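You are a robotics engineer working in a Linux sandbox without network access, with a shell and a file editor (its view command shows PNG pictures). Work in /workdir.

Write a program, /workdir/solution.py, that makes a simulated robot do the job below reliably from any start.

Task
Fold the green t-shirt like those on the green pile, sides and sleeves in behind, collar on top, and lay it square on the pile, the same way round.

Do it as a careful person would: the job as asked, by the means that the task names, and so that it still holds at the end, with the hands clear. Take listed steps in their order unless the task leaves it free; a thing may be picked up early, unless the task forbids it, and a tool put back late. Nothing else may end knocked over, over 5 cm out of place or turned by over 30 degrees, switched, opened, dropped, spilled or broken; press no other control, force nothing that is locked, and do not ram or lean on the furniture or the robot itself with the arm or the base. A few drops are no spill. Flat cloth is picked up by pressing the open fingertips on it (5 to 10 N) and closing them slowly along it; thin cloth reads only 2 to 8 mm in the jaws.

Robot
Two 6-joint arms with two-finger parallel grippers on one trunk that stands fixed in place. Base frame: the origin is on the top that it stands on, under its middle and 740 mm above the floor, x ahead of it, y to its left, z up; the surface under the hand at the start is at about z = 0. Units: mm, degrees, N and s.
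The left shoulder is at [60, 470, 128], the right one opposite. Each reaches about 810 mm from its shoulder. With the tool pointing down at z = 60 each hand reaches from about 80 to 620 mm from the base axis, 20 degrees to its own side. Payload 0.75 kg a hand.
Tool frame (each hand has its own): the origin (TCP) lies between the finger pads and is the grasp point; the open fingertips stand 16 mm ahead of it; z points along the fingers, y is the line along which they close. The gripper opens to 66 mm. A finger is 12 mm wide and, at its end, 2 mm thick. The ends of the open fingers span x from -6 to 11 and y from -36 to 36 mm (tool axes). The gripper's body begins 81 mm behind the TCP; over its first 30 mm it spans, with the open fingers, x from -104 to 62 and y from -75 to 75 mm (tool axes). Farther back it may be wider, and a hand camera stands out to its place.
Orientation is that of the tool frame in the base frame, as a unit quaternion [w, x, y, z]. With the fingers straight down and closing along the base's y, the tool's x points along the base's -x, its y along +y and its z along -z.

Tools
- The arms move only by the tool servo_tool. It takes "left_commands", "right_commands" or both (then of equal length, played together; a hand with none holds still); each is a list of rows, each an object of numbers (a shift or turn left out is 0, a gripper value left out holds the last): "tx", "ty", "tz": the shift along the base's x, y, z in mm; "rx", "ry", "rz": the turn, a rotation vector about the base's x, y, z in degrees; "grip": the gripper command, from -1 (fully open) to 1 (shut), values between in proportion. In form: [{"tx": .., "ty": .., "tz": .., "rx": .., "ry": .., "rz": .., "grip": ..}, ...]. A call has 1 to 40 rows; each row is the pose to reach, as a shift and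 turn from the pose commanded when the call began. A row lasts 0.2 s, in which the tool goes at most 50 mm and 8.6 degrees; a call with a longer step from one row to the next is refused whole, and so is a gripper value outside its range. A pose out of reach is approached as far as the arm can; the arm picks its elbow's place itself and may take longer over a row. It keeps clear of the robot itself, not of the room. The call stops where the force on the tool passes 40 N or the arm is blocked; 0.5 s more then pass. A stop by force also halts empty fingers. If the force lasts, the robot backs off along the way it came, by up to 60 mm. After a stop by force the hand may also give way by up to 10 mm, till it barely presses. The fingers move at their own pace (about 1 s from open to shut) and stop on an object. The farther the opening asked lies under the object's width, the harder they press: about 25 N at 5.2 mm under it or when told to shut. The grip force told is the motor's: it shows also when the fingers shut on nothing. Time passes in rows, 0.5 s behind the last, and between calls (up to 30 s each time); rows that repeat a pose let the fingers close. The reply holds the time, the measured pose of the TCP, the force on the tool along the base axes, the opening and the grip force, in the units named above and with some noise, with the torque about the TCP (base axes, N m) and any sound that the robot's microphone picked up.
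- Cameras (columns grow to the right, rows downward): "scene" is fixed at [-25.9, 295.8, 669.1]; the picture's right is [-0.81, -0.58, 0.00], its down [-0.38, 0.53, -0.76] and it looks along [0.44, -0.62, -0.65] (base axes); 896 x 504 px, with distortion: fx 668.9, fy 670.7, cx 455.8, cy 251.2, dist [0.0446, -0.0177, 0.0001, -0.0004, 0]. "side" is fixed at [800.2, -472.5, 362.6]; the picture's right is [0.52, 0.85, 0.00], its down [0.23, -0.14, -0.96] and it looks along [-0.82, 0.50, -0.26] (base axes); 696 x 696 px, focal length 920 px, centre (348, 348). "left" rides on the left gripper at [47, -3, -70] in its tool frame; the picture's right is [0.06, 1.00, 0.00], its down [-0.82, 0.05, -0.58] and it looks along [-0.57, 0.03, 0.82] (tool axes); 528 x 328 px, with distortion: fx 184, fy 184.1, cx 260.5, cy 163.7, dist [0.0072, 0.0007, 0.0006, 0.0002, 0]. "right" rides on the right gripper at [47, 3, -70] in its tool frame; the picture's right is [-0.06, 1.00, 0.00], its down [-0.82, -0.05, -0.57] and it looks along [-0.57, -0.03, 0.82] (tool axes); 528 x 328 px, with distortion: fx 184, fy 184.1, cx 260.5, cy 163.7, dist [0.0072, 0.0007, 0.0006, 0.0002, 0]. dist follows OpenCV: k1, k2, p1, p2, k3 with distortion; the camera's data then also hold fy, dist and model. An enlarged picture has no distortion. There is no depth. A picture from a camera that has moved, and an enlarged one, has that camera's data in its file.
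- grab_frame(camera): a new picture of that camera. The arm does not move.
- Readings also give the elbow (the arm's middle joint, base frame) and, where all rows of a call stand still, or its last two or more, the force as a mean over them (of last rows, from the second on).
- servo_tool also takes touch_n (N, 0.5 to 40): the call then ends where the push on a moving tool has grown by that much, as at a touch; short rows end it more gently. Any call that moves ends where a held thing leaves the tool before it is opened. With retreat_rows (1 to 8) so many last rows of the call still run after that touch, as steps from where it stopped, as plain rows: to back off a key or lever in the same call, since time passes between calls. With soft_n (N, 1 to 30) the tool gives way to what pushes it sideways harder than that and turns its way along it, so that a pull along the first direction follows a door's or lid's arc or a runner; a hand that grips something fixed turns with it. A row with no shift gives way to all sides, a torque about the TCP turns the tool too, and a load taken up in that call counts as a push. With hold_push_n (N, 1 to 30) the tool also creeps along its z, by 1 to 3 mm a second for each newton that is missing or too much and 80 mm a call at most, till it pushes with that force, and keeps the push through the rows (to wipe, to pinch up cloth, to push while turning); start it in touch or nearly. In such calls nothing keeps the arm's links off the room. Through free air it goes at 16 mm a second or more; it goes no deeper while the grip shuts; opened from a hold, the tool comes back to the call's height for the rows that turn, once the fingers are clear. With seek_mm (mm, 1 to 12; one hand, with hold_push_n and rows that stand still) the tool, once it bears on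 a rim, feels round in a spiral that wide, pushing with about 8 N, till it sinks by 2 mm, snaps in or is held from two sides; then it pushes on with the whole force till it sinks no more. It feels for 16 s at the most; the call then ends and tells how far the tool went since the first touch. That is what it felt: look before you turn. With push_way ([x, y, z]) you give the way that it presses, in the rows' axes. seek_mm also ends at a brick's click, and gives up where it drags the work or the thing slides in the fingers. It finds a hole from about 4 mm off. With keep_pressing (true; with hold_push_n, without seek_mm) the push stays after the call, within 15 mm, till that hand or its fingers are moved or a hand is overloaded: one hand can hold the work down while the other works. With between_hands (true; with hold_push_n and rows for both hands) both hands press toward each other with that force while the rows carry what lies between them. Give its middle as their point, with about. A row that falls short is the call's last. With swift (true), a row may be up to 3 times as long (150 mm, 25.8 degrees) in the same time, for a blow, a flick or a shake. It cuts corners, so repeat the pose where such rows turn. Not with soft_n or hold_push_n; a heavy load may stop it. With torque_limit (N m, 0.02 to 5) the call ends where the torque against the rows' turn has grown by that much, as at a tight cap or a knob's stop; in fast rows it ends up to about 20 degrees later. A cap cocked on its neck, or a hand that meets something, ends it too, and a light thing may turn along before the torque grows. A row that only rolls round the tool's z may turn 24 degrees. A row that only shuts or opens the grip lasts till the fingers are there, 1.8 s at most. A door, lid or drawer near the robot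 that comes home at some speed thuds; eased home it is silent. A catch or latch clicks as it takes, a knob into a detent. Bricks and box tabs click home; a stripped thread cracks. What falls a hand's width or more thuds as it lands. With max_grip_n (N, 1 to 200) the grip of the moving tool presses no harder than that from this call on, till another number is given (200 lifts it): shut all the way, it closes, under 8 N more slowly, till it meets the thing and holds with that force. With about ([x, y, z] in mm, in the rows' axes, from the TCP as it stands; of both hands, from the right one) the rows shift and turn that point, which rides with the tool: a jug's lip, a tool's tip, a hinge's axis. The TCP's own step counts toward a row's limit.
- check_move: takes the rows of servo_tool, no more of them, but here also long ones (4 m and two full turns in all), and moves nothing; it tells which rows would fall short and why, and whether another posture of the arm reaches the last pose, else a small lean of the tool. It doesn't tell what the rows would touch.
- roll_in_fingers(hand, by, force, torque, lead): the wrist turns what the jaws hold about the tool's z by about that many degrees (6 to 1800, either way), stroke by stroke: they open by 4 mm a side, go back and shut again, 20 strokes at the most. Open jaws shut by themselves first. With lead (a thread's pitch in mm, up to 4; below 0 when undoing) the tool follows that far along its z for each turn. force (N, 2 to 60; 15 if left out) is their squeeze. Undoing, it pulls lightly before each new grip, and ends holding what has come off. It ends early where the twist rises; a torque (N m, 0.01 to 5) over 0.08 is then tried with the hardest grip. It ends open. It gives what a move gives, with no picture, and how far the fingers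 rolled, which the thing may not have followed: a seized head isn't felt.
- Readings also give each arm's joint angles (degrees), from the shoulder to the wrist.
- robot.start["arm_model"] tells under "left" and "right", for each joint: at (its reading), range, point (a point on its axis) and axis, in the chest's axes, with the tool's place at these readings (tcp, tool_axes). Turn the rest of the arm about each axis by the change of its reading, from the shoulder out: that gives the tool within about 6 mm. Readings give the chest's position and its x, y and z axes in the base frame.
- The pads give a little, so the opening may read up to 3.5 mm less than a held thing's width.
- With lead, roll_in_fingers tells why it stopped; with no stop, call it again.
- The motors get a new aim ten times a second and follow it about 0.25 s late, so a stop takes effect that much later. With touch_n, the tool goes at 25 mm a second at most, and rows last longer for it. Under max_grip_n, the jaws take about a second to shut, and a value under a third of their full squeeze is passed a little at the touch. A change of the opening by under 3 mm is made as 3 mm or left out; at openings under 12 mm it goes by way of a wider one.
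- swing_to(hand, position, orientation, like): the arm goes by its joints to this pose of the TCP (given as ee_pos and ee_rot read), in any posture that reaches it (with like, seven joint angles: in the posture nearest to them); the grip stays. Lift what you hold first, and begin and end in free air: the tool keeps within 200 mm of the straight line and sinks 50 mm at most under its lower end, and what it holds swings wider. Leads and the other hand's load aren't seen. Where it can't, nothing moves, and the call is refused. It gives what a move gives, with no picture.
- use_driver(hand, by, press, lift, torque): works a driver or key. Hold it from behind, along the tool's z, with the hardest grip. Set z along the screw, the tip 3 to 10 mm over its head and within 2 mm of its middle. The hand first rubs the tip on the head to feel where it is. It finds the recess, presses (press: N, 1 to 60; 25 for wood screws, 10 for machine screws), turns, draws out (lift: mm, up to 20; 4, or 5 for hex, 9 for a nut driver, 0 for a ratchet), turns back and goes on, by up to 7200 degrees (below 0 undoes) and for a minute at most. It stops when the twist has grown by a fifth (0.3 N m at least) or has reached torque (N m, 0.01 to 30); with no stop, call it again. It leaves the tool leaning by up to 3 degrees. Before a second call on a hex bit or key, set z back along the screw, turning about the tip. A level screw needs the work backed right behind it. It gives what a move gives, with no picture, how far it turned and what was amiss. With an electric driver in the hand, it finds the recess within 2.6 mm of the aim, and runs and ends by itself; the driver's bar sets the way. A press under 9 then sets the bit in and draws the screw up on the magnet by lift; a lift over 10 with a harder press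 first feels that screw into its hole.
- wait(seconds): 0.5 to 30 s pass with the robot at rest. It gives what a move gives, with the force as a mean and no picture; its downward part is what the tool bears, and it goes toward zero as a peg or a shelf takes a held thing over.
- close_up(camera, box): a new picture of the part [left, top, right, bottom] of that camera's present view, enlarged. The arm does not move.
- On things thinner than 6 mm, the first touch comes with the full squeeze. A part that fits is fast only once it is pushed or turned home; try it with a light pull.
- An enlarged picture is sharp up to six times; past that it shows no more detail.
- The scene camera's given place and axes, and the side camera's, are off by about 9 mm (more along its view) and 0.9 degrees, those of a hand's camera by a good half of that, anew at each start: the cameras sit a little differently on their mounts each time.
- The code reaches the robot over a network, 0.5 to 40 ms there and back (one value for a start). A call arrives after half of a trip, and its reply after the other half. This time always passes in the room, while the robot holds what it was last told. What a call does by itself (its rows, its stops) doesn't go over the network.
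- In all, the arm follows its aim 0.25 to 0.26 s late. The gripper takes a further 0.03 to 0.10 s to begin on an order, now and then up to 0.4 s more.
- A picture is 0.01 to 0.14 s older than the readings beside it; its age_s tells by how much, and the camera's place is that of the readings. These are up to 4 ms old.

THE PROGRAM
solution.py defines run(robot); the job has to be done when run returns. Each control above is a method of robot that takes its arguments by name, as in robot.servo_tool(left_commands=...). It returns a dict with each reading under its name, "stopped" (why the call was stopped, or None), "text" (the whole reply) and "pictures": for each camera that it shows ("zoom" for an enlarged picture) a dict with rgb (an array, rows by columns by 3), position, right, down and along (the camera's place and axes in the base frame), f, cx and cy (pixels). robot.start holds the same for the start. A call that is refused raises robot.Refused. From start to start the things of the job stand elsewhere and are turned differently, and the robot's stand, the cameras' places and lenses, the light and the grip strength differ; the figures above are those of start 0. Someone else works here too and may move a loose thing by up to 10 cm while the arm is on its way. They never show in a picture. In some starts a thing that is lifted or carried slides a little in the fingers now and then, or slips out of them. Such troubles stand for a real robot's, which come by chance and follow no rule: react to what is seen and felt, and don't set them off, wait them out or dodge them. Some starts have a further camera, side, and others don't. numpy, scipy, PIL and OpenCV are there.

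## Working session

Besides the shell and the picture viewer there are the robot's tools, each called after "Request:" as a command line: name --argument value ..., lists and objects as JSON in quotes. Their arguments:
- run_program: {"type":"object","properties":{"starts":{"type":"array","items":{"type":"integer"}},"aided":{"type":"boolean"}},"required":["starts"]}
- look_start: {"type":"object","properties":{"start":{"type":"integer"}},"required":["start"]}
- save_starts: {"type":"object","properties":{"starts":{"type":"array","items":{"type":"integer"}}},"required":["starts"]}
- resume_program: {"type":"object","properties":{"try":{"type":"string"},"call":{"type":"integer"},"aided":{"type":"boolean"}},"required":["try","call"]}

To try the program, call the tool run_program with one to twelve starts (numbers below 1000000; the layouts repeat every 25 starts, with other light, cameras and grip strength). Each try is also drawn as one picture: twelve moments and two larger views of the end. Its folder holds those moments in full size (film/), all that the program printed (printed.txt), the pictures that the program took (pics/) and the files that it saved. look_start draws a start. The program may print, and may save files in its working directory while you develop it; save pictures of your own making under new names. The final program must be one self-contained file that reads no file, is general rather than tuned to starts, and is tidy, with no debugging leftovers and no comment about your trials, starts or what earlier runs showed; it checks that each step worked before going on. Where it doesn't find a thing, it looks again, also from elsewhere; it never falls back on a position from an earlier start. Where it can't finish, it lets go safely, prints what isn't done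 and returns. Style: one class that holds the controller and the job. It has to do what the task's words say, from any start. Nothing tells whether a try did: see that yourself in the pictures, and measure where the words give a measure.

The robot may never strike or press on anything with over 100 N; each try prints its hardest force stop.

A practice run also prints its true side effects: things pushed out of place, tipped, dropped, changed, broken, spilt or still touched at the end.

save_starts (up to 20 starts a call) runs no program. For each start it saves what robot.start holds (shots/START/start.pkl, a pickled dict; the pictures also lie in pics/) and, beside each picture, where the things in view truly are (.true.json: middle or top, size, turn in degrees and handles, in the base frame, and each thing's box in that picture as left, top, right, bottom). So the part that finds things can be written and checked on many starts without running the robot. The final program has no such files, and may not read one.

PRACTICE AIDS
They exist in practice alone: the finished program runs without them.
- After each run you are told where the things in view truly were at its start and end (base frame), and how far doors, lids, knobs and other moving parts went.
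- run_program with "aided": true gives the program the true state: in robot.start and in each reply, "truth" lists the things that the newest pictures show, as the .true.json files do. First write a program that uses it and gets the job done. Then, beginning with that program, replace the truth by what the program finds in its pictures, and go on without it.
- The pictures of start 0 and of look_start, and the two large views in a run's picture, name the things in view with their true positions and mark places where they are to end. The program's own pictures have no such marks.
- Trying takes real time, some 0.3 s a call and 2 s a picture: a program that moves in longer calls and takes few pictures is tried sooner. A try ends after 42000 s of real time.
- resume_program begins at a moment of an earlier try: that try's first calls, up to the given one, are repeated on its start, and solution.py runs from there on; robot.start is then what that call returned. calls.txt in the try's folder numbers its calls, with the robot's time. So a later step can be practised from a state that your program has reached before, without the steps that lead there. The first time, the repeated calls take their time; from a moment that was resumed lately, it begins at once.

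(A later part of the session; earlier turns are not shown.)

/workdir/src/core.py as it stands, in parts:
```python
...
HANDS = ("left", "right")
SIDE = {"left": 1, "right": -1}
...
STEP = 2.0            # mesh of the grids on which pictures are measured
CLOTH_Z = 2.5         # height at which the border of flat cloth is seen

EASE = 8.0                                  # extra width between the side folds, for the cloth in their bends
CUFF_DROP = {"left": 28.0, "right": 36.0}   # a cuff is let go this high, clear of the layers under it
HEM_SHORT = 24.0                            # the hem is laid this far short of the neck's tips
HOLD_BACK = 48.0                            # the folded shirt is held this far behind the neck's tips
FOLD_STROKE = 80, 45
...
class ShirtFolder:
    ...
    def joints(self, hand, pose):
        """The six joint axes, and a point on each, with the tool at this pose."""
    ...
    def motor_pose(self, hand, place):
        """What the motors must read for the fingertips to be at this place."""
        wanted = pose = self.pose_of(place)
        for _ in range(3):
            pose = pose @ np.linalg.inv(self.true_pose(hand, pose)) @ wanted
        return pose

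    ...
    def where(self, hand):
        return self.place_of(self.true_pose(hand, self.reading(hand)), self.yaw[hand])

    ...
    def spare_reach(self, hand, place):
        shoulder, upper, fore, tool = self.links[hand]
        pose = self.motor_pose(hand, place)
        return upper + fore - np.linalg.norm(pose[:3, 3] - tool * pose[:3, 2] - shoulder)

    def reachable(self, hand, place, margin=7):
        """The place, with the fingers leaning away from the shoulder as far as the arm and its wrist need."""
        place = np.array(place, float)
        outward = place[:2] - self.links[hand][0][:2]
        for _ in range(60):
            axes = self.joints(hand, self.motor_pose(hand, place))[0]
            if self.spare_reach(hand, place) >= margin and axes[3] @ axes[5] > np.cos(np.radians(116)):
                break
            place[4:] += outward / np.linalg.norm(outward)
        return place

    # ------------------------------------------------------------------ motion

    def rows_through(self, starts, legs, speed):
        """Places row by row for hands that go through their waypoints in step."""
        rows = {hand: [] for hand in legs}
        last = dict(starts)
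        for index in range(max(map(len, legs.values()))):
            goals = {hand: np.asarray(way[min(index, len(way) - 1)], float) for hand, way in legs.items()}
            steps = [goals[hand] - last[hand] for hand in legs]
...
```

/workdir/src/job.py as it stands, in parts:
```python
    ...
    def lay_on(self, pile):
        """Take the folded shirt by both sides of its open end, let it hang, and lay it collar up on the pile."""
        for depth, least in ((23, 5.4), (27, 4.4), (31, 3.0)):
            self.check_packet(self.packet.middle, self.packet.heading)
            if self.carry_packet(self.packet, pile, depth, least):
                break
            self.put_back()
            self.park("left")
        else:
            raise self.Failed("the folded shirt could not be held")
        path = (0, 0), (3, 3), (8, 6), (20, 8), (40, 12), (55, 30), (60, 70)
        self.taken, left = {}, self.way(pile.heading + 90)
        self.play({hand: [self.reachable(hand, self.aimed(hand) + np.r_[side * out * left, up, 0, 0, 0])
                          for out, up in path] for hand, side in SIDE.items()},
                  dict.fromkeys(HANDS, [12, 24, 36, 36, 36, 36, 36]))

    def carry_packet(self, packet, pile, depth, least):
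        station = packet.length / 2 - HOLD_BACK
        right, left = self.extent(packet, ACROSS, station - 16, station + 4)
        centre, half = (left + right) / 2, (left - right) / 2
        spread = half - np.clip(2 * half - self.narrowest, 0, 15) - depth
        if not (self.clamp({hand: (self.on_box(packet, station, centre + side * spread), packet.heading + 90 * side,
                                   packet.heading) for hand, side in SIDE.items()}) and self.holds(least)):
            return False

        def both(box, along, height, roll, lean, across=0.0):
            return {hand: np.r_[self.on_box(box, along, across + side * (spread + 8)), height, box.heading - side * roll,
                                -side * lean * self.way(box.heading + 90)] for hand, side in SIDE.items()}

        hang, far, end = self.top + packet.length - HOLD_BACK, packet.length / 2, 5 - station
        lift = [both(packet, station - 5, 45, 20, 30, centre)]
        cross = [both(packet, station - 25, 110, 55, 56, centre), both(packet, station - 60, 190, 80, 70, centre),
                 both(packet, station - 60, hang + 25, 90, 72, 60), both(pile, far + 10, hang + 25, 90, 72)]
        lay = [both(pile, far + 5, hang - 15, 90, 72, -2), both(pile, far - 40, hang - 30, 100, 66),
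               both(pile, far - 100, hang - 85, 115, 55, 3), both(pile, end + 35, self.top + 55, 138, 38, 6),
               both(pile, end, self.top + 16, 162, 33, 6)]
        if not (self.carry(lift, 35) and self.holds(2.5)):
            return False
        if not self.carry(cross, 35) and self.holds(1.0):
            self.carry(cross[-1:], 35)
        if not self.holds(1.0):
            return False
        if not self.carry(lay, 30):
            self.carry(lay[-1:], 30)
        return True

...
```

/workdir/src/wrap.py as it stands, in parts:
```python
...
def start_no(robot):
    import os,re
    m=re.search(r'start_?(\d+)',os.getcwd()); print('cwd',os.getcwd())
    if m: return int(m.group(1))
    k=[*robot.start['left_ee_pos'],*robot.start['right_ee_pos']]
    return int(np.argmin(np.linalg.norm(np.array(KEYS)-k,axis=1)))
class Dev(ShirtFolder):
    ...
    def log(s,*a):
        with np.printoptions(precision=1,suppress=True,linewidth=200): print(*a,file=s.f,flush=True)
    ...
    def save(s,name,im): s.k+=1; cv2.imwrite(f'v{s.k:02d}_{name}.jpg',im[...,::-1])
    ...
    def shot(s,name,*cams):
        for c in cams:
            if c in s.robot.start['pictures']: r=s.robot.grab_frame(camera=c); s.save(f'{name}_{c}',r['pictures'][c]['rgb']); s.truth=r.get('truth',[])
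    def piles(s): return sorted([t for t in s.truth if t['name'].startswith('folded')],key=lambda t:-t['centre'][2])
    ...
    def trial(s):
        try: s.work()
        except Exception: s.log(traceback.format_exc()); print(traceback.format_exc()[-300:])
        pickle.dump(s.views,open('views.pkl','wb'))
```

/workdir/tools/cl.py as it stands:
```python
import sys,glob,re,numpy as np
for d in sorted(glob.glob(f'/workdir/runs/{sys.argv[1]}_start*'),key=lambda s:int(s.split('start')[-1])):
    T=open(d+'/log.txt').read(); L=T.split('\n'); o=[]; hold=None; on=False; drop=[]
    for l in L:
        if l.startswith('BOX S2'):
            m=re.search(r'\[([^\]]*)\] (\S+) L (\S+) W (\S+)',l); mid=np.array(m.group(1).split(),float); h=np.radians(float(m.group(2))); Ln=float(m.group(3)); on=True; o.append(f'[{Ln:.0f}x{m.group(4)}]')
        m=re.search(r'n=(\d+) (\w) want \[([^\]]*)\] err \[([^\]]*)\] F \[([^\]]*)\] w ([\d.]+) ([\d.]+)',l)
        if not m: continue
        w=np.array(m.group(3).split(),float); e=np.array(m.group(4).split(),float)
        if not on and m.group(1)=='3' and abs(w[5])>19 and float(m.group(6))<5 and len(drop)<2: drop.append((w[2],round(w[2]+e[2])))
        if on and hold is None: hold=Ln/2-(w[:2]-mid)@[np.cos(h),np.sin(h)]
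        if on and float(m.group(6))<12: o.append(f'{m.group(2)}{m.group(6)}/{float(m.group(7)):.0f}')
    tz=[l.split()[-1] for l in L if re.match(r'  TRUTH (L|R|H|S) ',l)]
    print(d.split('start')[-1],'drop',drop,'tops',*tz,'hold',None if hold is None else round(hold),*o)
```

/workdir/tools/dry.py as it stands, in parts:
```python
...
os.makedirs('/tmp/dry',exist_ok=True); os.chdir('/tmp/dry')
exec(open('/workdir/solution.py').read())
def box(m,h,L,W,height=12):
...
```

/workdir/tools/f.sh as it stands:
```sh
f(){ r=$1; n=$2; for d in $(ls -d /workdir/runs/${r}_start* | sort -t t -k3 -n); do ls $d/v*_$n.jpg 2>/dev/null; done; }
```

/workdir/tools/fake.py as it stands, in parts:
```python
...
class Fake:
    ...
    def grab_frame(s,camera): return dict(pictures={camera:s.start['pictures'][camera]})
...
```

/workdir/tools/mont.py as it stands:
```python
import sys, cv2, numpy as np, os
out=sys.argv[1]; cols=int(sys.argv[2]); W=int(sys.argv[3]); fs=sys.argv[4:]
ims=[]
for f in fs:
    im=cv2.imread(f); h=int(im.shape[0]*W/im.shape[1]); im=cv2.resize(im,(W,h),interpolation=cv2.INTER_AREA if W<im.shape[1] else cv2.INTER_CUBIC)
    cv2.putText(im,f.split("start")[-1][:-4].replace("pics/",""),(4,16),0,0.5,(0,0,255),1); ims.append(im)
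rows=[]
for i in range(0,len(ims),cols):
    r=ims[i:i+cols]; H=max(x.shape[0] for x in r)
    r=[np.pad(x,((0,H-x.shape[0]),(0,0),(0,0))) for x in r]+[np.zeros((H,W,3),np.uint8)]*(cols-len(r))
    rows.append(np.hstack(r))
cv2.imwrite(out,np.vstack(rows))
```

```bash
cd /workdir && cp src/core.py src/core_018.py && cp src/job.py src/job_018.py && python3 - <<'E'
import re
c=open('src/core.py').read()
old=c[c.index('    def reachable(self'):c.index('    # ------------------------------------------------------------------ motion')]
new='''    def reachable(self, hand, place, margin=7):
        """The place, with the fingers leaning as far as it takes to keep arm, wrist and elbow within their room."""
        place, shoulder = np.array(place, float), self.links[hand][0]
        outward = (place[:2] - shoulder[:2]) / np.linalg.norm(place[:2] - shoulder[:2])
        for _ in range(60):
            axes, points = self.joints(hand, self.motor_pose(hand, place))
            if self.spare_reach(hand, place) < margin or axes[3] @ axes[5] < np.cos(np.radians(116)):
                place[4:] += outward
            elif SIDE[hand] * (points[2] - shoulder)[1] > ELBOW_ROOM:
                place[4:] -= outward
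            else:
                break
        return place

'''
c=c.replace(old,new)
c=c.replace('''CLOTH_Z = 2.5         # height at which the border of flat cloth is seen
''','''CLOTH_Z = 2.5         # height at which the border of flat cloth is seen
ELBOW_ROOM = 65.0     # an elbow swings no farther out than this beyond its shoulder, clear of a wall
''')
c=c.replace('HOLD_BACK = 48.0 ','HOLD_BACK = 46.0 ')
open('src/core.py','w').write(c)
j=open('src/job.py').read()
j=j.replace('''for depth, least in ((23, 5.4), (27, 4.4), (31, 3.0)):''','''for more, least in ((0, 5.4), (5, 5.0), (10, 3.0)):''')
j=j.replace('self.carry_packet(self.packet, pile, depth, least)','self.carry_packet(self.packet, pile, HOLD_BACK + more, 23 + more, least)')
j=j.replace('def carry_packet(self, packet, pile, depth, least):','def carry_packet(self, packet, pile, back, depth, least):')
j=j.replace('station = packet.length / 2 - HOLD_BACK','station = packet.length / 2 - back').replace('self.top + packet.length - HOLD_BACK','self.top + packet.length - back')
open('src/job.py','w').write(j)
E
cat > exp/e16.py <<'E'
class V(Dev):
    def snap(s,name):
        r=s.robot.grab_frame(camera='scene'); s.truth=r.get('truth',[]); s.save(f'{name}_scene',r['pictures']['scene']['rgb'])
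        if 'side' in s.robot.start['pictures'] and name in('hang','mid','laid','on'): s.shot(name,'side')
        S=[t for t in s.truth if t['name']=='green t-shirt']
        if s.piles(): s.P=s.piles()[0]
        if S:
            t=S[0]; p=s.P; f=lambda q:np.round(np.c_[(np.array(q,ndmin=2)[:,:2]-p['centre'][:2])@s.axes(p['yaw']-90).T,np.array(q,ndmin=2)[:,2]])
            g=lambda q:' '.join(f'{a:.0f},{b:.0f},{c:.0f}' for a,b,c in f(q))
            s.log('  SNAP',name,'| corners',g(t['corners']),'| own',g(t['own_corners']),'| mid',g(t['centre']),'| neck',g(t['neck']),'| top',t['top_z'],'| pile',p['centre'][:2],p['yaw']-90,'| hands',g([s.where(h)[:3] for h in HANDS]))
    def lay_on(s,pile):
        s.P=s.piles()[0]; s.laying=True; super().lay_on(pile); s.laying=False; s.snap('on'); s.n=0
    laying=False
    def carry(s,steps,speed):
        if s.laying and len(steps)==5:
            ok=super().carry(steps,speed); s.snap('laid'); return ok
        ok=super().carry(steps,speed)
        if s.laying and len(steps)==4: s.snap('hang')
        return ok
    def smooth(s,*a):
        super().smooth(*a); s.n+=1; s.snap(f'sm{s.n}')
def run(robot):
    global HEM_SHORT,FOLD_STROKE
    s=V(robot); var=start_no(robot)%12
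    FOLD_STROKE=(82,45)
    s.log('VAR',var,HEM_SHORT,FOLD_STROKE)
    s.trial()
E
cat src/core.py src/job.py src/wrap.py exp/e16.py > solution.py; cat src/core.py src/job.py > /tmp/s.py; printf '\n\ndef run(robot):\n    ShirtFolder(robot).work()\n' >> /tmp/s.py; sed 's#/workdir/solution.py#/tmp/s.py#' tools/dry.py > tools/dry2.py; python3 tools/dry2.py 247 269 0 | tail -3
```

```text
The shirt lies folded on the pile.
```

Request:
run_program --starts '[77,84,88,90,96,89,95,97,78,93,81,86]' --aided true

```text
start 77: the program ran to its end; ended at 231 s after 147 calls; force stops 0; side effects: none; picture: runs/019_start77/film.png
truly, at the start (base frame, mm): green t-shirt middle [279.0, -100.0, 2.0], its own corners (two of the hem, then the upper outer ends) [[510.0, 67.0, 2.0], [510.0, -266.0, 2.0], [164.0, -352.0, 3.0], [164.0, 152.0, 3.0]], the middle of its top edge [76.0, -100.0, 2.0], 100% lying open; folded green t-shirt middle [247.0, 269.0, 31.0], turned 85.0 degrees; folded green t-shirt middle [249.0, 282.0, 10.0], turned 83.0 degrees
truly, at the end (base frame, mm): green t-shirt middle [254.0, 275.0, 53.0], its own corners (two of the hem, then the upper outer ends) [[152.0, 238.0, 48.0], [157.0, 334.0, 43.0], [252.0, 251.0, 46.0], [245.0, 310.0, 51.0]], the middle of its top edge [148.0, 296.0, 46.0], 29% lying open; folded green t-shirt middle [241.0, 283.0, 31.0], turned 83.0 degrees; folded green t-shirt middle [239.0, 281.0, 10.0], turned 83.0 degrees
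cwd /workdir/runs/019_start77
The shirt lies folded on the pile.

start 84: the program ran to its end; ended at 236 s after 150 calls; force stops 0; side effects: none; picture: runs/019_start84/film.png
truly, at the start (base frame, mm): green t-shirt middle [279.0, -100.0, 2.0], its own corners (two of the hem, then the upper outer ends) [[510.0, 67.0, 2.0], [510.0, -266.0, 2.0], [164.0, -352.0, 3.0], [164.0, 152.0, 3.0]], the middle of its top edge [76.0, -100.0, 2.0], 100% lying open; folded green t-shirt middle [271.0, 291.0, 31.0], turned 74.0 degrees; folded green t-shirt middle [276.0, 298.0, 10.0], turned 71.0 degrees
truly, at the end (base frame, mm): green t-shirt middle [288.0, 282.0, 54.0], its own corners (two of the hem, then the upper outer ends) [[184.0, 288.0, 48.0], [228.0, 371.0, 48.0], [248.0, 240.0, 53.0], [283.0, 341.0, 62.0]], the middle of its top edge [192.0, 315.0, 47.0], 26% lying open; folded green t-shirt middle [278.0, 297.0, 31.0], turned 74.0 degrees; folded green t-shirt middle [277.0, 295.0, 10.0], turned 72.0 degrees
cwd /workdir/runs/019_start84
The shirt lies folded on the pile.

start 88: the program ran to its end; ended at 209 s after 132 calls; force stops 0; side effects: none; picture: runs/019_start88/film.png
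truly, at the start (base frame, mm): green t-shirt middle [279.0, -100.0, 2.0], its own corners (two of the hem, then the upper outer ends) [[510.0, 67.0, 2.0], [511.0, -266.0, 2.0], [164.0, -352.0, 3.0], [164.0, 153.0, 3.0]], the middle of its top edge [76.0, -100.0, 2.0], 100% lying open; folded green t-shirt middle [296.0, 381.0, 31.0], turned 73.0 degrees; folded green t-shirt middle [301.0, 388.0, 10.0], turned 70.0 degrees
truly, at the end (base frame, mm): green t-shirt middle [302.0, 382.0, 56.0], its own corners (two of the hem, then the upper outer ends) [[217.0, 401.0, 49.0], [220.0, 448.0, 56.0], [318.0, 362.0, 46.0], [318.0, 398.0, 52.0]], the middle of its top edge [222.0, 430.0, 48.0], 26% lying open; folded green t-shirt middle [293.0, 381.0, 31.0], turned 71.0 degrees
cwd /workdir/runs/019_start88
Stopped: row 6 steps farther than a row can; nothing moved. Not done: laying it on the pile.

start 90: the program ran to its end; ended at 256 s after 160 calls; force stops 0; side effects: none; picture: runs/019_start90/film.png
truly, at the start (base frame, mm): green t-shirt middle [279.0, -100.0, 2.0], its own corners (two of the hem, then the upper outer ends) [[510.0, 67.0, 2.0], [510.0, -266.0, 2.0], [164.0, -352.0, 3.0], [164.0, 152.0, 3.0]], the middle of its top edge [76.0, -100.0, 2.0], 100% lying open; folded green t-shirt middle [287.0, 329.0, 31.0], turned 74.0 degrees; folded green t-shirt middle [292.0, 337.0, 10.0], turned 72.0 degrees
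truly, at the end (base frame, mm): green t-shirt middle [317.0, 314.0, 54.0], its own corners (two of the hem, then the upper outer ends) [[228.0, 341.0, 45.0], [253.0, 391.0, 46.0], [259.0, 290.0, 51.0], [310.0, 333.0, 50.0]], the middle of its top edge [212.0, 353.0, 43.0], 26% lying open; folded green t-shirt middle [305.0, 328.0, 31.0], turned 75.0 degrees; folded green t-shirt middle [304.0, 328.0, 10.0], turned 73.0 degrees
cwd /workdir/runs/019_start90
The shirt lies folded on the pile.

start 96: the program ran to its end; ended at 228 s after 147 calls; force stops 0; side effects: none; picture: runs/019_start96/film.png
truly, at the start (base frame, mm): green t-shirt middle [279.0, -100.0, 2.0], its own corners (two of the hem, then the upper outer ends) [[510.0, 67.0, 2.0], [511.0, -266.0, 2.0], [164.0, -352.0, 3.0], [164.0, 153.0, 3.0]], the middle of its top edge [76.0, -100.0, 2.0], 100% lying open; folded green t-shirt middle [261.0, 280.0, 31.0], turned 80.0 degrees; folded green t-shirt middle [264.0, 293.0, 10.0], turned 77.0 degrees
truly, at the end (base frame, mm): green t-shirt middle [275.0, 276.0, 55.0], its own corners (two of the hem, then the upper outer ends) [[159.0, 267.0, 43.0], [189.0, 317.0, 45.0], [256.0, 238.0, 51.0], [278.0, 317.0, 57.0]], the middle of its top edge [175.0, 303.0, 43.0], 26% lying open; folded green t-shirt middle [266.0, 285.0, 31.0], turned 79.0 degrees; folded green t-shirt middle [266.0, 289.0, 10.0], turned 77.0 degrees
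cwd /workdir/runs/019_start96
The shirt lies folded on the pile.

start 89: the program ran to its end; ended at 227 s after 150 calls; force stops 0; side effects: none; picture: runs/019_start89/film.png
truly, at the start (base frame, mm): green t-shirt middle [279.0, -100.0, 2.0], its own corners (two of the hem, then the upper outer ends) [[510.0, 67.0, 2.0], [510.0, -266.0, 2.0], [164.0, -352.0, 3.0], [164.0, 152.0, 3.0]], the middle of its top edge [76.0, -100.0, 2.0], 100% lying open; folded green t-shirt middle [314.0, 266.0, 31.0], turned 88.0 degrees; folded green t-shirt middle [316.0, 277.0, 10.0], turned 85.0 degrees
truly, at the end (base frame, mm): green t-shirt middle [310.0, 259.0, 51.0], its own corners (two of the hem, then the upper outer ends) [[206.0, 212.0, 50.0], [204.0, 329.0, 48.0], [298.0, 222.0, 47.0], [314.0, 298.0, 53.0]], the middle of its top edge [216.0, 259.0, 63.0], 28% lying open; folded green t-shirt middle [295.0, 280.0, 31.0], turned 91.0 degrees; folded green t-shirt middle [307.0, 278.0, 10.0], turned 87.0 degrees
cwd /workdir/runs/019_start89
The shirt lies folded on the pile.

start 95: the program ran to its end; ended at 231 s after 147 calls; force stops 0; side effects: none; picture: runs/019_start95/film.png
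truly, at the start (base frame, mm): green t-shirt middle [279.0, -100.0, 2.0], its own corners (two of the hem, then the upper outer ends) [[510.0, 67.0, 2.0], [510.0, -266.0, 2.0], [164.0, -352.0, 3.0], [164.0, 152.0, 3.0]], the middle of its top edge [76.0, -100.0, 2.0], 100% lying open; folded green t-shirt middle [320.0, 260.0, 31.0], turned 87.0 degrees; folded green t-shirt middle [322.0, 271.0, 10.0], turned 84.0 degrees
truly, at the end (base frame, mm): green t-shirt middle [322.0, 253.0, 54.0], its own corners (two of the hem, then the upper outer ends) [[235.0, 238.0, 49.0], [226.0, 297.0, 43.0], [301.0, 221.0, 49.0], [320.0, 253.0, 51.0]], the middle of its top edge [225.0, 242.0, 43.0], 27% lying open; folded green t-shirt middle [306.0, 258.0, 31.0], turned 86.0 degrees; folded green t-shirt middle [307.0, 263.0, 10.0], turned 85.0 degrees
cwd /workdir/runs/019_start95
The shirt lies folded on the pile.

start 97: the program ran to its end; ended at 228 s after 147 calls; force stops 0; side effects: none; picture: runs/019_start97/film.png
truly, at the start (base frame, mm): green t-shirt middle [279.0, -100.0, 2.0], its own corners (two of the hem, then the upper outer ends) [[510.0, 67.0, 2.0], [510.0, -266.0, 2.0], [164.0, -352.0, 3.0], [164.0, 152.0, 3.0]], the middle of its top edge [76.0, -100.0, 2.0], 100% lying open; folded green t-shirt middle [338.0, 300.0, 31.0], turned 92.0 degrees; folded green t-shirt middle [338.0, 307.0, 10.0], turned 90.0 degrees
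truly, at the end (base frame, mm): green t-shirt middle [319.0, 307.0, 54.0], its own corners (two of the hem, then the upper outer ends) [[231.0, 294.0, 50.0], [216.0, 306.0, 52.0], [317.0, 251.0, 52.0], [303.0, 342.0, 54.0]], the middle of its top edge [217.0, 285.0, 50.0], 25% lying open; folded green t-shirt middle [308.0, 297.0, 31.0], turned 92.0 degrees; folded green t-shirt middle [308.0, 299.0, 10.0], turned 90.0 degrees
cwd /workdir/runs/019_start97
The shirt lies folded on the pile.

start 78: the program ran to its end; ended at 224 s after 148 calls; force stops 0; side effects: none; picture: runs/019_start78/film.png
truly, at the start (base frame, mm): green t-shirt middle [279.0, -100.0, 2.0], its own corners (two of the hem, then the upper outer ends) [[510.0, 67.0, 2.0], [510.0, -266.0, 2.0], [164.0, -352.0, 3.0], [164.0, 152.0, 3.0]], the middle of its top edge [76.0, -100.0, 2.0], 100% lying open; folded green t-shirt middle [350.0, 247.0, 31.0], turned 94.0 degrees; folded green t-shirt middle [348.0, 253.0, 10.0], turned 92.0 degrees
truly, at the end (base frame, mm): green t-shirt middle [382.0, 233.0, 56.0], its own corners (two of the hem, then the upper outer ends) [[261.0, 226.0, 57.0], [262.0, 300.0, 55.0], [340.0, 201.0, 51.0], [414.0, 215.0, 77.0]], the middle of its top edge [348.0, 154.0, 48.0], 27% lying open; folded green t-shirt middle [354.0, 261.0, 31.0], turned 99.0 degrees; folded green t-shirt middle [354.0, 251.0, 10.0], turned 94.0 degrees
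cwd /workdir/runs/019_start78
Stopped: the shirt does not lie collar up on the pile. Not done: laying it on the pile.

start 93: the program ran to its end; ended at 237 s after 147 calls; force stops 0; side effects: none; picture: runs/019_start93/film.png
truly, at the start (base frame, mm): green t-shirt middle [279.0, -100.0, 2.0], its own corners (two of the hem, then the upper outer ends) [[510.0, 67.0, 2.0], [510.0, -266.0, 2.0], [164.0, -352.0, 3.0], [164.0, 152.0, 3.0]], the middle of its top edge [76.0, -100.0, 2.0], 100% lying open; folded green t-shirt middle [400.0, 289.0, 31.0], turned 96.0 degrees; folded green t-shirt middle [398.0, 293.0, 10.0], turned 94.0 degrees
truly, at the end (base frame, mm): green t-shirt middle [404.0, 301.0, 53.0], its own corners (two of the hem, then the upper outer ends) [[306.0, 267.0, 44.0], [305.0, 312.0, 54.0], [395.0, 257.0, 51.0], [393.0, 328.0, 52.0]], the middle of its top edge [302.0, 279.0, 45.0], 26% lying open; folded green t-shirt middle [394.0, 291.0, 31.0], turned 95.0 degrees; folded green t-shirt middle [392.0, 290.0, 10.0], turned 94.0 degrees
cwd /workdir/runs/019_start93
The shirt lies folded on the pile.

start 81: the program ran to its end; ended at 242 s after 150 calls; force stops 0; side effects: none; picture: runs/019_start81/film.png
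truly, at the start (base frame, mm): green t-shirt middle [279.0, -100.0, 2.0], its own corners (two of the hem, then the upper outer ends) [[510.0, 67.0, 2.0], [510.0, -266.0, 2.0], [164.0, -352.0, 3.0], [164.0, 152.0, 3.0]], the middle of its top edge [76.0, -100.0, 2.0], 100% lying open; folded green t-shirt middle [317.0, 309.0, 31.0], turned 115.0 degrees; folded green t-shirt middle [315.0, 319.0, 10.0], turned 113.0 degrees
truly, at the end (base frame, mm): green t-shirt middle [311.0, 320.0, 54.0], its own corners (two of the hem, then the upper outer ends) [[226.0, 240.0, 51.0], [214.0, 287.0, 53.0], [326.0, 263.0, 51.0], [268.0, 369.0, 58.0]], the middle of its top edge [219.0, 272.0, 55.0], 26% lying open; folded green t-shirt middle [302.0, 312.0, 31.0], turned 115.0 degrees; folded green t-shirt middle [303.0, 317.0, 10.0], turned 113.0 degrees
cwd /workdir/runs/019_start81
The shirt lies folded on the pile.

start 86: the program ran to its end; ended at 234 s after 150 calls; force stops 0; side effects: none; picture: runs/019_start86/film.png
truly, at the start (base frame, mm): green t-shirt middle [279.0, -100.0, 2.0], its own corners (two of the hem, then the upper outer ends) [[510.0, 67.0, 2.0], [510.0, -266.0, 2.0], [164.0, -352.0, 3.0], [164.0, 152.0, 3.0]], the middle of its top edge [76.0, -100.0, 2.0], 100% lying open; folded green t-shirt middle [305.0, 344.0, 31.0], turned 92.0 degrees; folded green t-shirt middle [306.0, 352.0, 10.0], turned 90.0 degrees
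truly, at the end (base frame, mm): green t-shirt middle [298.0, 339.0, 55.0], its own corners (two of the hem, then the upper outer ends) [[223.0, 317.0, 49.0], [200.0, 377.0, 50.0], [288.0, 322.0, 46.0], [301.0, 375.0, 52.0]], the middle of its top edge [218.0, 336.0, 48.0], 26% lying open; folded green t-shirt middle [284.0, 347.0, 31.0], turned 91.0 degrees; folded green t-shirt middle [285.0, 344.0, 10.0], turned 89.0 degrees
cwd /workdir/runs/019_start86
The shirt lies folded on the pile.
```

```bash
cd /workdir; . tools/f.sh; for d in $(ls -d runs/019_*); do echo "== $d"; grep -E "WEAK|TOP|SNAP|TEXT.*(leant|limit|blocked)" $d/log.txt | sed 's/| own[^|]*//' | cut -c1-230; done; python3 tools/skew.py 019; python3 tools/mont.py view/a.jpg 4 400 $(f 019 sm_top)
```

```text
== runs/019_start77
TOP 41.0
  SNAP hang | corners 108,100,88 120,-105,208 178,-37,240 127,102,99 | mid 126,3,161 | neck 169,11,220 | top 275.0 | pile [247.0, 143.0] 8.0 | hands 123,79,249 126,-65,240
  SNAP laid | corners -86,78,62 -62,-89,83 120,-87,53 104,102,56 | mid 18,6,56 | neck -49,17,76 | top 89.0 | pile [247.0, 143.0] 8.0 | hands -61,80,66 -58,-61,61
  SNAP on | corners -87,92,45 -75,-102,51 121,-86,51 108,103,51 | mid 19,6,55 | neck -59,21,66 | top 83.0 | pile [242.0, 131.0] 10.0 | hands -54,157,129 -59,-112,112
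  SNAP sm1 | corners -93,89,52 -72,-115,48 122,-87,52 99,100,58 | mid 14,-2,54 | neck -94,-2,45 | top 76.0 | pile [242.0, 131.0] 10.0 | hands -53,112,141 -53,-84,128
  SNAP sm2 | corners -87,90,59 -77,-112,38 119,-97,50 108,86,53 | mid 14,-8,53 | neck -94,-2,46 | top 76.0 | pile [242.0, 131.0] 10.0 | hands 86,113,139 94,-86,119
== runs/019_start78
TOP 41.0
  SNAP hang | corners 115,88,233 85,-101,92 244,-101,141 164,44,58 | mid 137,-27,146 | neck 190,-82,210 | top 267.0 | pile [357.0, 142.0] 9.0 | hands 118,74,242 128,-71,236
  SNAP laid | corners -74,83,72 -86,-85,62 86,-104,52 109,67,59 | mid 29,-22,60 | neck -18,-82,72 | top 95.0 | pile [357.0, 142.0] 9.0 | hands -58,78,63 -55,-67,53
  SNAP on | corners -85,93,52 -92,-82,43 86,-104,52 114,61,65 | mid 29,-21,59 | neck -17,-84,65 | top 95.0 | pile [352.0, 131.0] 10.0 | hands -55,152,124 -56,-117,109
  SNAP sm1 | corners -88,100,52 -95,-85,54 86,-104,53 106,67,61 | mid 24,-25,58 | neck -14,-103,51 | top 97.0 | pile [352.0, 131.0] 10.0 | hands -55,106,141 -54,-86,128
  SNAP sm2 | corners -105,-82,50 43,-146,68 100,54,57 -83,103,52 | mid 21,-35,56 | neck -23,-108,46 | top 87.0 | pile [352.0, 130.0] 10.0 | hands 90,106,140 98,-92,119
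== runs/019_start81
TOP 43.0
  SNAP hang | corners 90,83,91 100,-78,260 145,-82,81 128,87,155 | mid 126,4,166 | neck 177,-1,245 | top 278.0 | pile [364.0, 143.0] 8.0 | hands 119,66,239 127,-66,229
  SNAP laid | corners -81,89,82 -84,-77,80 105,-80,65 94,94,52 | mid 15,6,58 | neck -71,4,87 | top 89.0 | pile [364.0, 143.0] 8.0 | hands -54,73,67 -50,-62,51
  SNAP on | corners -93,79,43 -91,-92,53 106,-81,65 94,94,51 | mid 15,3,56 | neck -75,4,83 | top 86.0 | pile [364.0, 143.0] 8.0 | hands -59,136,127 -55,-124,111
  SNAP sm1 | corners -97,79,43 -89,-103,46 105,-80,66 93,93,54 | mid 11,1,55 | neck -94,-2,55 | top 76.0 | pile [364.0, 143.0] 8.0 | hands -61,95,143 -55,-95,138
  SNAP sm2 | corners -97,79,43 -89,-103,47 106,-78,59 92,94,53 | mid 12,3,53 | neck -93,-1,55 | top 75.0 | pile [364.0, 143.0] 8.0 | hands 84,97,141 90,-90,132
== runs/019_start84
TOP 43.0
  SNAP hang | corners 83,75,78 112,-92,190 149,-92,87 170,65,251 | mid 119,-4,160 | neck 156,12,246 | top 272.0 | pile [257.0, 147.0] 8.0 | hands 114,66,238 122,-75,229
  SNAP laid | corners -89,71,63 -84,-81,74 107,-94,57 94,82,58 | mid 14,-3,58 | neck -64,14,49 | top 85.0 | pile [257.0, 147.0] 8.0 | hands -58,74,65 -49,-72,61
  SNAP on | corners -83,92,54 -92,-86,43 108,-95,53 96,81,57 | mid 15,-3,57 | neck -64,14,48 | top 83.0 | pile [257.0, 147.0] 8.0 | hands -64,135,127 -59,-133,114
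  SNAP sm1 | corners -86,95,48 -95,-96,47 109,-94,52 95,81,60 | mid 12,-6,55 | neck -87,-8,47 | top 80.0 | pile [257.0, 147.0] 8.0 | hands -62,95,142 -58,-99,136
  SNAP sm2 | corners -85,94,49 -98,-94,44 108,-108,45 106,66,64 | mid 13,-12,54 | neck -87,-8,47 | top 76.0 | pile [257.0, 147.0] 8.0 | hands 80,94,142 91,-98,133
== runs/019_start86
TOP 39.0
  SNAP hang | corners 81,91,85 105,-85,97 145,-79,155 123,94,178 | mid 120,3,158 | neck 181,-0,231 | top 266.0 | pile [320.0, 146.0] 8.0 | hands 112,64,239 125,-62,228
  SNAP laid | corners -77,78,83 -75,-69,73 106,-81,52 102,98,52 | mid 15,4,57 | neck -34,7,57 | top 90.0 | pile [320.0, 146.0] 8.0 | hands -61,66,65 -52,-61,55
  SNAP on | corners -91,78,54 -77,-87,48 107,-81,49 103,97,49 | mid 16,2,57 | neck -37,4,54 | top 82.0 | pile [311.0, 123.0] 13.0 | hands -43,154,125 -53,-99,106
  SNAP sm1 | corners -92,76,50 -79,-98,52 108,-80,48 97,96,56 | mid 13,-3,56 | neck -66,-10,48 | top 82.0 | pile [311.0, 123.0] 13.0 | hands -44,118,138 -51,-80,123
  SNAP sm2 | corners -80,83,47 -83,-98,50 104,-95,57 107,76,48 | mid 14,-10,55 | neck -66,-11,48 | top 79.0 | pile [311.0, 123.0] 13.0 | hands 98,107,139 98,-91,125
== runs/019_start88
TOP 39.0
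  SNAP hang | corners 85,93,93 108,-93,99 141,-81,129 128,93,155 | mid 120,4,163 | neck 163,0,237 | top 272.0 | pile [274.0, 150.0] 8.0 | hands 112,71,244 123,-64,235
  SNAP laid | corners -74,85,81 -79,-81,86 93,-96,47 97,92,50 | mid 8,2,57 | neck -85,17,58 | top 88.0 | pile [274.0, 150.0] 8.0 | hands -67,72,64 -61,-62,60
== runs/019_start89
TOP 37.0
  SNAP hang | corners 98,94,96 121,-102,219 147,-91,83 131,97,96 | mid 125,-0,159 | neck 157,-4,216 | top 272.0 | pile [315.0, 140.0] 8.0 | hands 116,73,238 124,-60,229
  SNAP laid | corners -65,83,92 -70,-84,75 113,-101,47 113,90,62 | mid 22,-3,56 | neck -39,-7,74 | top 92.0 | pile [315.0, 140.0] 8.0 | hands -61,73,62 -50,-60,54
  SNAP on | corners -84,98,51 -86,-94,57 112,-101,45 114,90,60 | mid 20,-4,54 | neck -50,10,61 | top 77.0 | pile [301.0, 113.0] 16.0 | hands -28,166,119 -57,-92,106
  SNAP sm1 | corners -92,88,44 -84,-113,37 114,-102,42 104,86,64 | mid 16,-13,53 | neck -78,-19,62 | top 75.0 | pile [300.0, 113.0] 17.0 | hands -27,127,137 -50,-68,120
  SNAP sm2 | corners -87,87,47 -93,-111,41 105,-117,30 111,62,54 | mid 15,-24,50 | neck -79,-22,63 | top 72.0 | pile [300.0, 113.0] 16.0 | hands 113,112,135 100,-85,120
== runs/019_start90
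TOP 45.0
  SNAP hang | corners 87,61,87 136,-104,98 154,-96,93 124,80,223 | mid 128,-8,173 | neck 182,-7,258 | top 293.0 | pile [269.0, 146.0] 9.0 | hands 125,55,249 128,-69,243
  SNAP laid | corners -79,67,80 -75,-65,81 108,-97,56 97,77,57 | mid 15,-4,59 | neck -82,-0,82 | top 89.0 | pile [269.0, 146.0] 9.0 | hands -55,63,69 -56,-59,63
  SNAP on | corners -88,78,69 -84,-80,56 109,-97,54 98,77,56 | mid 15,-4,57 | neck -88,2,63 | top 82.0 | pile [269.0, 146.0] 9.0 | hands -60,127,133 -61,-121,115
  SNAP sm1 | corners -85,91,56 -85,-91,48 108,-97,55 98,77,56 | mid 13,-5,55 | neck -98,-1,43 | top 81.0 | pile [269.0, 146.0] 9.0 | hands -61,94,145 -61,-98,138
  SNAP sm2 | corners -82,86,73 -100,-76,54 103,-111,46 113,60,58 | mid 15,-10,54 | neck -97,-1,43 | top 78.0 | pile [269.0, 146.0] 9.0 | hands 81,88,146 87,-100,136
== runs/019_start93
TOP 43.0
  SNAP hang | corners 101,105,84 100,-71,93 143,-72,164 175,54,235 | mid 123,10,158 | neck 165,1,238 | top 272.0 | pile [415.0, 149.0] 10.0 | hands 120,65,237 122,-63,226
  SNAP laid | corners -78,84,72 -77,-64,71 100,-70,56 98,109,55 | mid 13,12,58 | neck -62,-0,79 | top 89.0 | pile [415.0, 149.0] 10.0 | hands -54,70,61 -57,-56,54
  SNAP on | corners -86,89,49 -89,-79,46 103,-70,65 99,108,53 | mid 13,11,57 | neck -74,6,66 | top 86.0 | pile [413.0, 146.0] 10.0 | hands -56,135,128 -61,-117,109
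  SNAP sm1 | corners -88,93,56 -85,-89,58 102,-70,54 98,107,59 | mid 11,10,55 | neck -95,-1,45 | top 80.0 | pile [413.0, 146.0] 10.0 | hands -60,99,138 -55,-94,136
  SNAP sm2 | corners -87,92,60 -84,-91,55 103,-71,51 103,102,49 | mid 11,8,53 | neck -93,-3,45 | top 73.0 | pile [413.0, 146.0] 10.0 | hands 86,97,138 97,-102,130
== runs/019_start95
TOP 39.0
  SNAP hang | corners 97,93,94 104,-84,94 148,-87,168 176,48,238 | mid 125,1,163 | neck 166,-6,248 | top 277.0 | pile [322.0, 144.0] 9.0 | hands 116,63,247 124,-68,235
  SNAP laid | corners -86,64,65 -70,-71,75 115,-81,52 105,98,49 | mid 18,3,56 | neck -66,7,53 | top 91.0 | pile [322.0, 144.0] 9.0 | hands -67,70,65 -59,-63,55
  SNAP on | corners -84,91,55 -76,-84,52 116,-81,51 107,98,47 | mid 19,3,56 | neck -65,3,48 | top 81.0 | pile [316.0, 133.0] 10.0 | hands -62,144,125 -63,-113,108
  SNAP sm1 | corners -85,91,47 -77,-106,59 117,-81,52 104,98,51 | mid 16,-1,55 | neck -80,-21,43 | top 79.0 | pile [316.0, 133.0] 10.0 | hands -59,104,137 -54,-91,126
  SNAP sm2 | corners -84,91,48 -78,-107,55 116,-84,49 109,86,46 | mid 16,-5,54 | neck -80,-21,43 | top 75.0 | pile [316.0, 133.0] 10.0 | hands 85,105,132 91,-95,123
== runs/019_start96
TOP 41.0
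  SNAP hang | corners 72,67,91 119,-102,86 141,-96,82 120,80,211 | mid 118,-7,161 | neck 178,0,235 | top 272.0 | pile [255.0, 142.0] 8.0 | hands 117,73,243 123,-64,236
  SNAP laid | corners -80,83,67 -81,-80,87 102,-93,47 85,85,60 | mid 11,0,59 | neck -63,24,62 | top 90.0 | pile [255.0, 143.0] 8.0 | hands -63,76,65 -61,-63,60
  SNAP on | corners -91,80,55 -87,-97,48 102,-92,46 87,86,60 | mid 11,0,57 | neck -69,21,55 | top 85.0 | pile [255.0, 142.0] 8.0 | hands -70,141,127 -64,-124,111
  SNAP sm1 | corners -90,89,46 -91,-96,52 102,-92,47 86,85,62 | mid 9,-1,56 | neck -94,-1,43 | top 81.0 | pile [255.0, 142.0] 8.0 | hands -68,102,139 -59,-93,134
  SNAP sm2 | corners -84,92,51 -95,-96,51 98,-101,42 90,70,58 | mid 10,-6,54 | neck -93,-0,43 | top 79.0 | pile [255.0, 142.0] 8.0 | hands 76,100,141 86,-90,131
== runs/019_start97
TOP 41.0
  SNAP hang | corners 96,104,90 104,-70,72 148,-68,154 117,105,96 | mid 122,8,153 | neck 173,-2,229 | top 270.0 | pile [348.0, 148.0] 8.0 | hands 107,57,236 119,-59,227
  SNAP laid | corners -81,80,78 -66,-69,76 106,-72,53 90,102,62 | mid 14,10,58 | neck -70,6,84 | top 93.0 | pile [348.0, 148.0] 8.0 | hands -63,61,66 -56,-59,56
  SNAP on | corners -95,72,52 -73,-85,45 107,-75,61 93,100,61 | mid 14,8,57 | neck -79,4,75 | top 85.0 | pile [346.0, 143.0] 10.0 | hands -64,130,123 -60,-117,109
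  SNAP sm1 | corners -99,70,51 -85,-90,57 107,-75,52 90,100,65 | mid 11,6,56 | neck -91,-8,49 | top 77.0 | pile [345.0, 143.0] 10.0 | hands -64,99,138 -62,-96,132
  SNAP sm2 | corners -100,70,51 -82,-87,63 113,-65,53 92,105,45 | mid 12,8,54 | neck -91,-9,50 | top 75.0 | pile [345.0, 143.0] 10.0 | hands 80,100,134 84,-92,125
019_start77 meas [247. 149.  10.] true [247. 143.   8.] after [242. 131.  10.] packet h   0.0 L 228 W 195| side   1.6 end   3.1 near [-82. -11.] far [114.  -6.]
019_start96 meas [253. 147.  10.] true [255. 142.   8.] after [255. 142.   8.] packet h   0.0 L 224 W 177| side  -4.2 end  -0.5 near [-90.  -2.] far [ 94. -16.]
019_start84 meas [260. 145.   8.] true [257. 147.   8.] after [257. 147.   8.] packet h   0.0 L 217 W 178| side  -6.0 end  -1.7 near [-92.   0.] far [107. -21.]
019_start90 meas [272. 144.   8.] true [269. 146.   9.] after [269. 146.   9.] packet h   0.5 L 232 W 171| side  -8.7 end  -4.8 near [-91.   5.] far [108. -26.]
019_start89 meas [316. 144.  10.] true [315. 140.   8.] after [300. 113.  16.] packet h  -2.0 L 222 W 196| side  -4.3 end  -1.8 near [-90. -12.] far [108. -27.]
019_start95 meas [319. 142.   9.] true [322. 144.   9.] after [316. 133.  10.] packet h   0.0 L 228 W 183| side   2.7 end   2.0 near [-81.  -8.] far [112.   1.]
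019_start86 meas [321. 144.  10.] true [320. 146.   8.] after [311. 123.  13.] packet h  -1.0 L 220 W 187| side  -0.6 end  -1.0 near [-82.  -8.] far [106. -10.]
019_start97 meas [346. 144.  10.] true [348. 148.   8.] after [345. 143.  10.] packet h   1.0 L 217 W 172| side   8.4 end   6.8 near [-91.  -8.] far [102.  20.]
019_start78 meas [360. 144.  10.] true [357. 142.   9.] after [352. 130.  10.] packet h  -1.0 L 224 W 180| side -18.8 end -11.6 near [-94.  10.] far [ 72. -46.]
019_start81 meas [368. 145.   8.] true [364. 143.   8.] after [364. 143.   8.] packet h  -3.5 L 217 W 179| side   5.9 end   3.6 near [-93. -12.] far [99.  8.]
019_start93 meas [417. 149.  10.] true [415. 149.  10.] after [413. 146.  10.] packet h  -1.0 L 219 W 180| side   4.5 end   0.5 near [-86.   0.] far [103.  16.]
```

View /workdir/view/a.jpg

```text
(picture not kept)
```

```bash
cd /workdir && awk '/BOX S2/{p=1} p' runs/019_start78/log.txt | head -22 | cut -c1-190; grep -E "STRIP|BOX H" runs/019_start78/log.txt; python3 tools/cl.py 019; ls runs/019_start78; python3 tools/mont.py view/a.jpg 3 600 runs/019_start78/v*_{R,H,S2}_top.jpg runs/019_start78/v*_{hang,laid}_s*.jpg
```

```text
BOX S2 [ 255.4 -132.9] -1.0 L 223.6 W 180.4 fill 0.943 collar 9.2 top 41.0
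  TRUTH S2 [[357.0, -160.0, 5.0], [337.0, -77.0, 17.0], [278.0, -192.0, 11.0], [271.0, -79.0, 12.0]] [358.0, -141.0, 2.0] 36.0
t=160.2 n=8 l want [322.9 -36.9  33.   -1.   -0.1  -5.6] err [-0.7  0.7  2.1 -0.   0.2 -0.2] F [0.9, -1.5, 0.8] w 61.8 0.0 j [ 6 76 60] 
t=160.2 n=8 r want [ 319.5 -231.2   33.    -1.     0.1    5.6] err [-2.3  2.5  4.5 -0.3  0.1  0.5] F [-0.2, 0.7, 1.4] w 62.0 0.1 j [ 3 51 40] 
t=161.3 n=3 l want [322.9 -36.9   7.   -1.   -0.1  -5.6] err [-0.1 -0.9  1.2  0.1  0.  -0.1] F [0.7, -2.0, 2.5] w 61.8 0.0 j [ 6 73 60] 
t=161.3 n=3 r want [ 319.5 -231.2    7.    -1.     0.1    5.6] err [-1.1  2.5  0.4  0.  -0.1  0.3] F [-0.9, 1.9, 3.3] w 62.0 0.0 j [ 4 46 38] 
t=169.6 n=15 l want [322.4 -65.    8.7  -1.   -0.4 -24.8] err [ 0.1 -4.7 -3.2  0.1  0.4 -1.1] F [1.2, -1.4, 8.5] w 6.0 4.5 j [21 46 48] 
t=169.6 n=15 r want [ 320.  -203.     8.7   -1.     0.4   24.8] err [ 2.1  1.4 -1.1 -0.1  0.3  0.5] F [-1.2, -1.1, 9.1] w 7.6 13.6 j [35 34  7] 
t=171.2 n=3 l want [317.5 -59.7  45.  -21.   -0.5 -30. ] err [ -6.   -2.5 -11.9  -0.1  -1.    1. ] F [3.1, -7.4, -0.5] w 3.6 33.5 j [26 45 25] 
t=171.2 n=3 r want [ 314.9 -208.2   45.    19.     0.5   30. ] err [-3.2  1.4 -1.1  0.3 -1.3 -0.1] F [3.7, 4.4, -2.1] w 6.8 10.7 j [ 38  40 -16] 
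t=176.4 n=23 l want [467.7 236.8 243.6 -80.5  11.9 -71. ] err [-5.3 -3.7 -1.6  0.3 -1.6  0. ] F [-4.6, -0.5, -1.3] w 3.2 33.4 j [  80   72 -106] 
t=176.4 n=23 r want [492.2  90.3 243.6  99.5  -8.2  75.8] err [ 2.   2.1 -8.  -0.2 -0.8 -1.1] F [-6.7, -4.8, -1.3] w 6.6 10.5 j [ 65  63 -71] 
  SNAP hang | corners 115,88,233 85,-101,92 244,-101,141 164,44,58 | own 118,-19,262 122,54,259 123,-54,193 188,-42,119 | mid 137,-27,146 | neck 190,-82,210 | top 267.0 | pile [357.0, 142.0]
t=180.1 n=15 l want [ 286.6  212.6   57.  -152.5    5.4  -32.5] err [ 0.7 -2.3  6.5  0.2 -0.9  0.6] F [2.9, -2.1, -0.4] w 3.2 33.4 j [  45   36 -149] 
t=180.1 n=15 r want [311.1  66.1  57.  171.5  -5.4  32.5] err [ 2.4  1.2 -3.9 -0.5 -0.8 -0.8] F [4.7, 8.8, 2.7] w 6.8 11.8 j [  27   49 -128] 
  SNAP laid | corners -74,83,72 -86,-85,62 86,-104,52 109,67,59 | own -90,-20,58 -83,59,67 -15,-48,50 59,-36,85 | mid 29,-22,60 | neck -18,-82,72 | top 95.0 | pile [357.0, 142.0] 9.0 | hands
t=182.3 n=7 l want [ 276.7  271.8  127.  -152.5    5.4  -32.5] err [-5.6 -0.6 -3.4 -0.2 -1.9  1.3] F [-1.5, -1.0, -2.5] w 35.8 0.1 j [  37   55 -146] 
t=182.3 n=7 r want [321.    6.9 127.  171.5  -5.4  32.5] err [ -4.   -0.5 -17.6   0.8  -2.   -2.5] F [0.7, 0.2, -2.0] w 35.6 0.1 j [  26   56 -131] 
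  SNAP on | corners -85,93,52 -92,-82,43 86,-104,52 114,61,65 | own -92,-15,56 -86,48,52 -14,-47,51 60,-36,85 | mid 29,-21,59 | neck -17,-84,65 | top 95.0 | pile [352.0, 131.0] 10.0 | hands 
t=184.8 n=10 l want [282.2 231.9 151.  -80.5   5.8 -34.5] err [3.1 2.5 2.9 0.2 0.5 1.6] F [-2.3, 3.2, -1.6] w 23.8 0.1 j [ 35  53 -66] 
t=184.8 n=10 r want [315.2  34.6 151.   99.5  -5.8  34.5] err [ 4.9 -3.2 10.4 -0.2  1.8 -2.3] F [-3.0, -6.0, -1.5] w 23.6 0.0 j [ 22  60 -51] 
t=185.8 n=2 l want [290.1 184.5  99.  -80.5   5.8 -34.5] err [ 3.1 -0.1  5.8 -0.1  0.7 -0.4] F [0.4, -0.4, 2.5] w 23.8 0.0 j [ 42  38 -70] 
STRIP [295.2 -99.6] 1.6 L 457.8 W [181.2 177.2 169.2 171.  175.  179.2 179.2]
BOX H [ 187.2 -100.6] 2.6 L 230.5 W 180.1 fill 0.932 collar -9.0 top 41.0
77 drop [(np.float64(28.0), 27), (np.float64(36.0), 34)] tops 20.0 30.0 42.0 39.0 hold 46 [228x195.0] l8.3/11 r7.8/10 l7.0/7 r7.1/8 l6.8/6 r6.8/7 l7.0/8 r7.4/9
78 drop [(np.float64(28.0), 25), (np.float64(36.0), 39)] tops 21.0 22.0 36.0 36.0 hold 46 [224x180.4] l6.0/4 r7.6/14 l3.6/34 r6.8/11 l3.2/33 r6.6/10 l3.2/33 r6.8/12
81 drop [(np.float64(28.0), 24), (np.float64(36.0), 39)] tops 21.0 22.0 43.0 36.0 hold 46 [217x178.7] l6.4/14 r7.0/15 l6.1/14 r6.4/14 l6.1/13 r6.1/13 l6.4/14 r6.7/15
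84 drop [(np.float64(28.0), 20), (np.float64(36.0), 38)] tops 21.0 25.0 42.0 37.0 hold 46 [217x177.6] l6.5/8 r6.8/15 l4.1/28 r6.1/13 l3.7/28 r6.1/13 l3.7/28 r5.4/28
86 drop [(np.float64(28.0), 22), (np.float64(36.0), 37)] tops 22.0 36.0 38.0 38.0 hold 46 [220x187.0] l7.0/18 r7.1/25 l6.5/17 r6.8/23 l6.5/17 r6.6/23 l6.6/16 r7.0/25
88 drop [(np.float64(28.0), 23), (np.float64(36.0), 38)] tops 22.0 37.0 36.0 36.0 hold 46 [226x185.0] l7.3/15 r8.1/12 l6.7/13 r7.8/10 l6.5/12 r7.6/10 l6.7/12 r7.7/11
89 drop [(np.float64(28.0), 15), (np.float64(36.0), 34)] tops 23.0 30.0 41.0 39.0 hold 46 [222x196.0] l7.3/16 r7.6/17 l6.7/15 r7.0/15 l6.7/14 r6.7/15 l6.7/14 r7.6/17
90 drop [(np.float64(28.0), 26), (np.float64(36.0), 38)] tops 29.0 44.0 49.0 46.0 hold 46 [232x172.3] l5.3/17 r7.9/9 l5.1/17 r7.3/8 [232x171.0] l6.6/11 r7.5/12 l6.2/10 r6.8/10 l5.1/25 r6.6/10 l5.1/25 r7.0/11
93 drop [(np.float64(28.0), 31), (np.float64(36.0), 38)] tops 25.0 24.0 40.0 40.0 hold 46 [219x180.2] l6.6/19 r8.0/22 l6.3/18 r7.0/18 l5.9/18 r6.6/19 l5.9/18 r7.0/20
95 drop [(np.float64(28.0), 20), (np.float64(36.0), 35)] tops 37.0 29.0 37.0 36.0 hold 46 [228x183.0] l7.6/15 r8.4/18 l6.5/12 r7.6/16 l6.5/11 r7.2/16 l6.5/12 r8.0/17
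96 drop [(np.float64(28.0), 20), (np.float64(36.0), 37)] tops 22.0 24.0 36.0 36.0 hold 46 [224x177.0] l7.6/9 r8.2/11 l6.3/6 r7.3/9 l4.4/25 r6.9/9 l4.2/25 r7.1/8
97 drop [(np.float64(28.0), 33), (np.float64(36.0), 47)] tops 31.0 24.0 38.0 37.0 hold 46 [217x171.5] l6.4/20 r7.8/21 l6.2/19 r6.9/18 l5.5/33 r6.7/18 l5.5/34 r7.4/20
calls.txt
film
film.png
log.txt
pics
printed.txt
solution.py
v01_pile_top.jpg
v02_L_top.jpg
v03_R_top.jpg
v04_H_top.jpg
v05_S_top.jpg
v06_pile_top.jpg
v07_pile_top.jpg
v08_S2_top.jpg
v09_hang_scene.jpg
v10_hang_side.jpg
v11_laid_scene.jpg
v12_laid_side.jpg
v13_on_scene.jpg
v14_on_side.jpg
v15_sm1_scene.jpg
v16_sm2_scene.jpg
v17_sm_top.jpg
v18_sm_side.jpg
v19_end_top.jpg
views.pkl
```

View /workdir/view/a.jpg

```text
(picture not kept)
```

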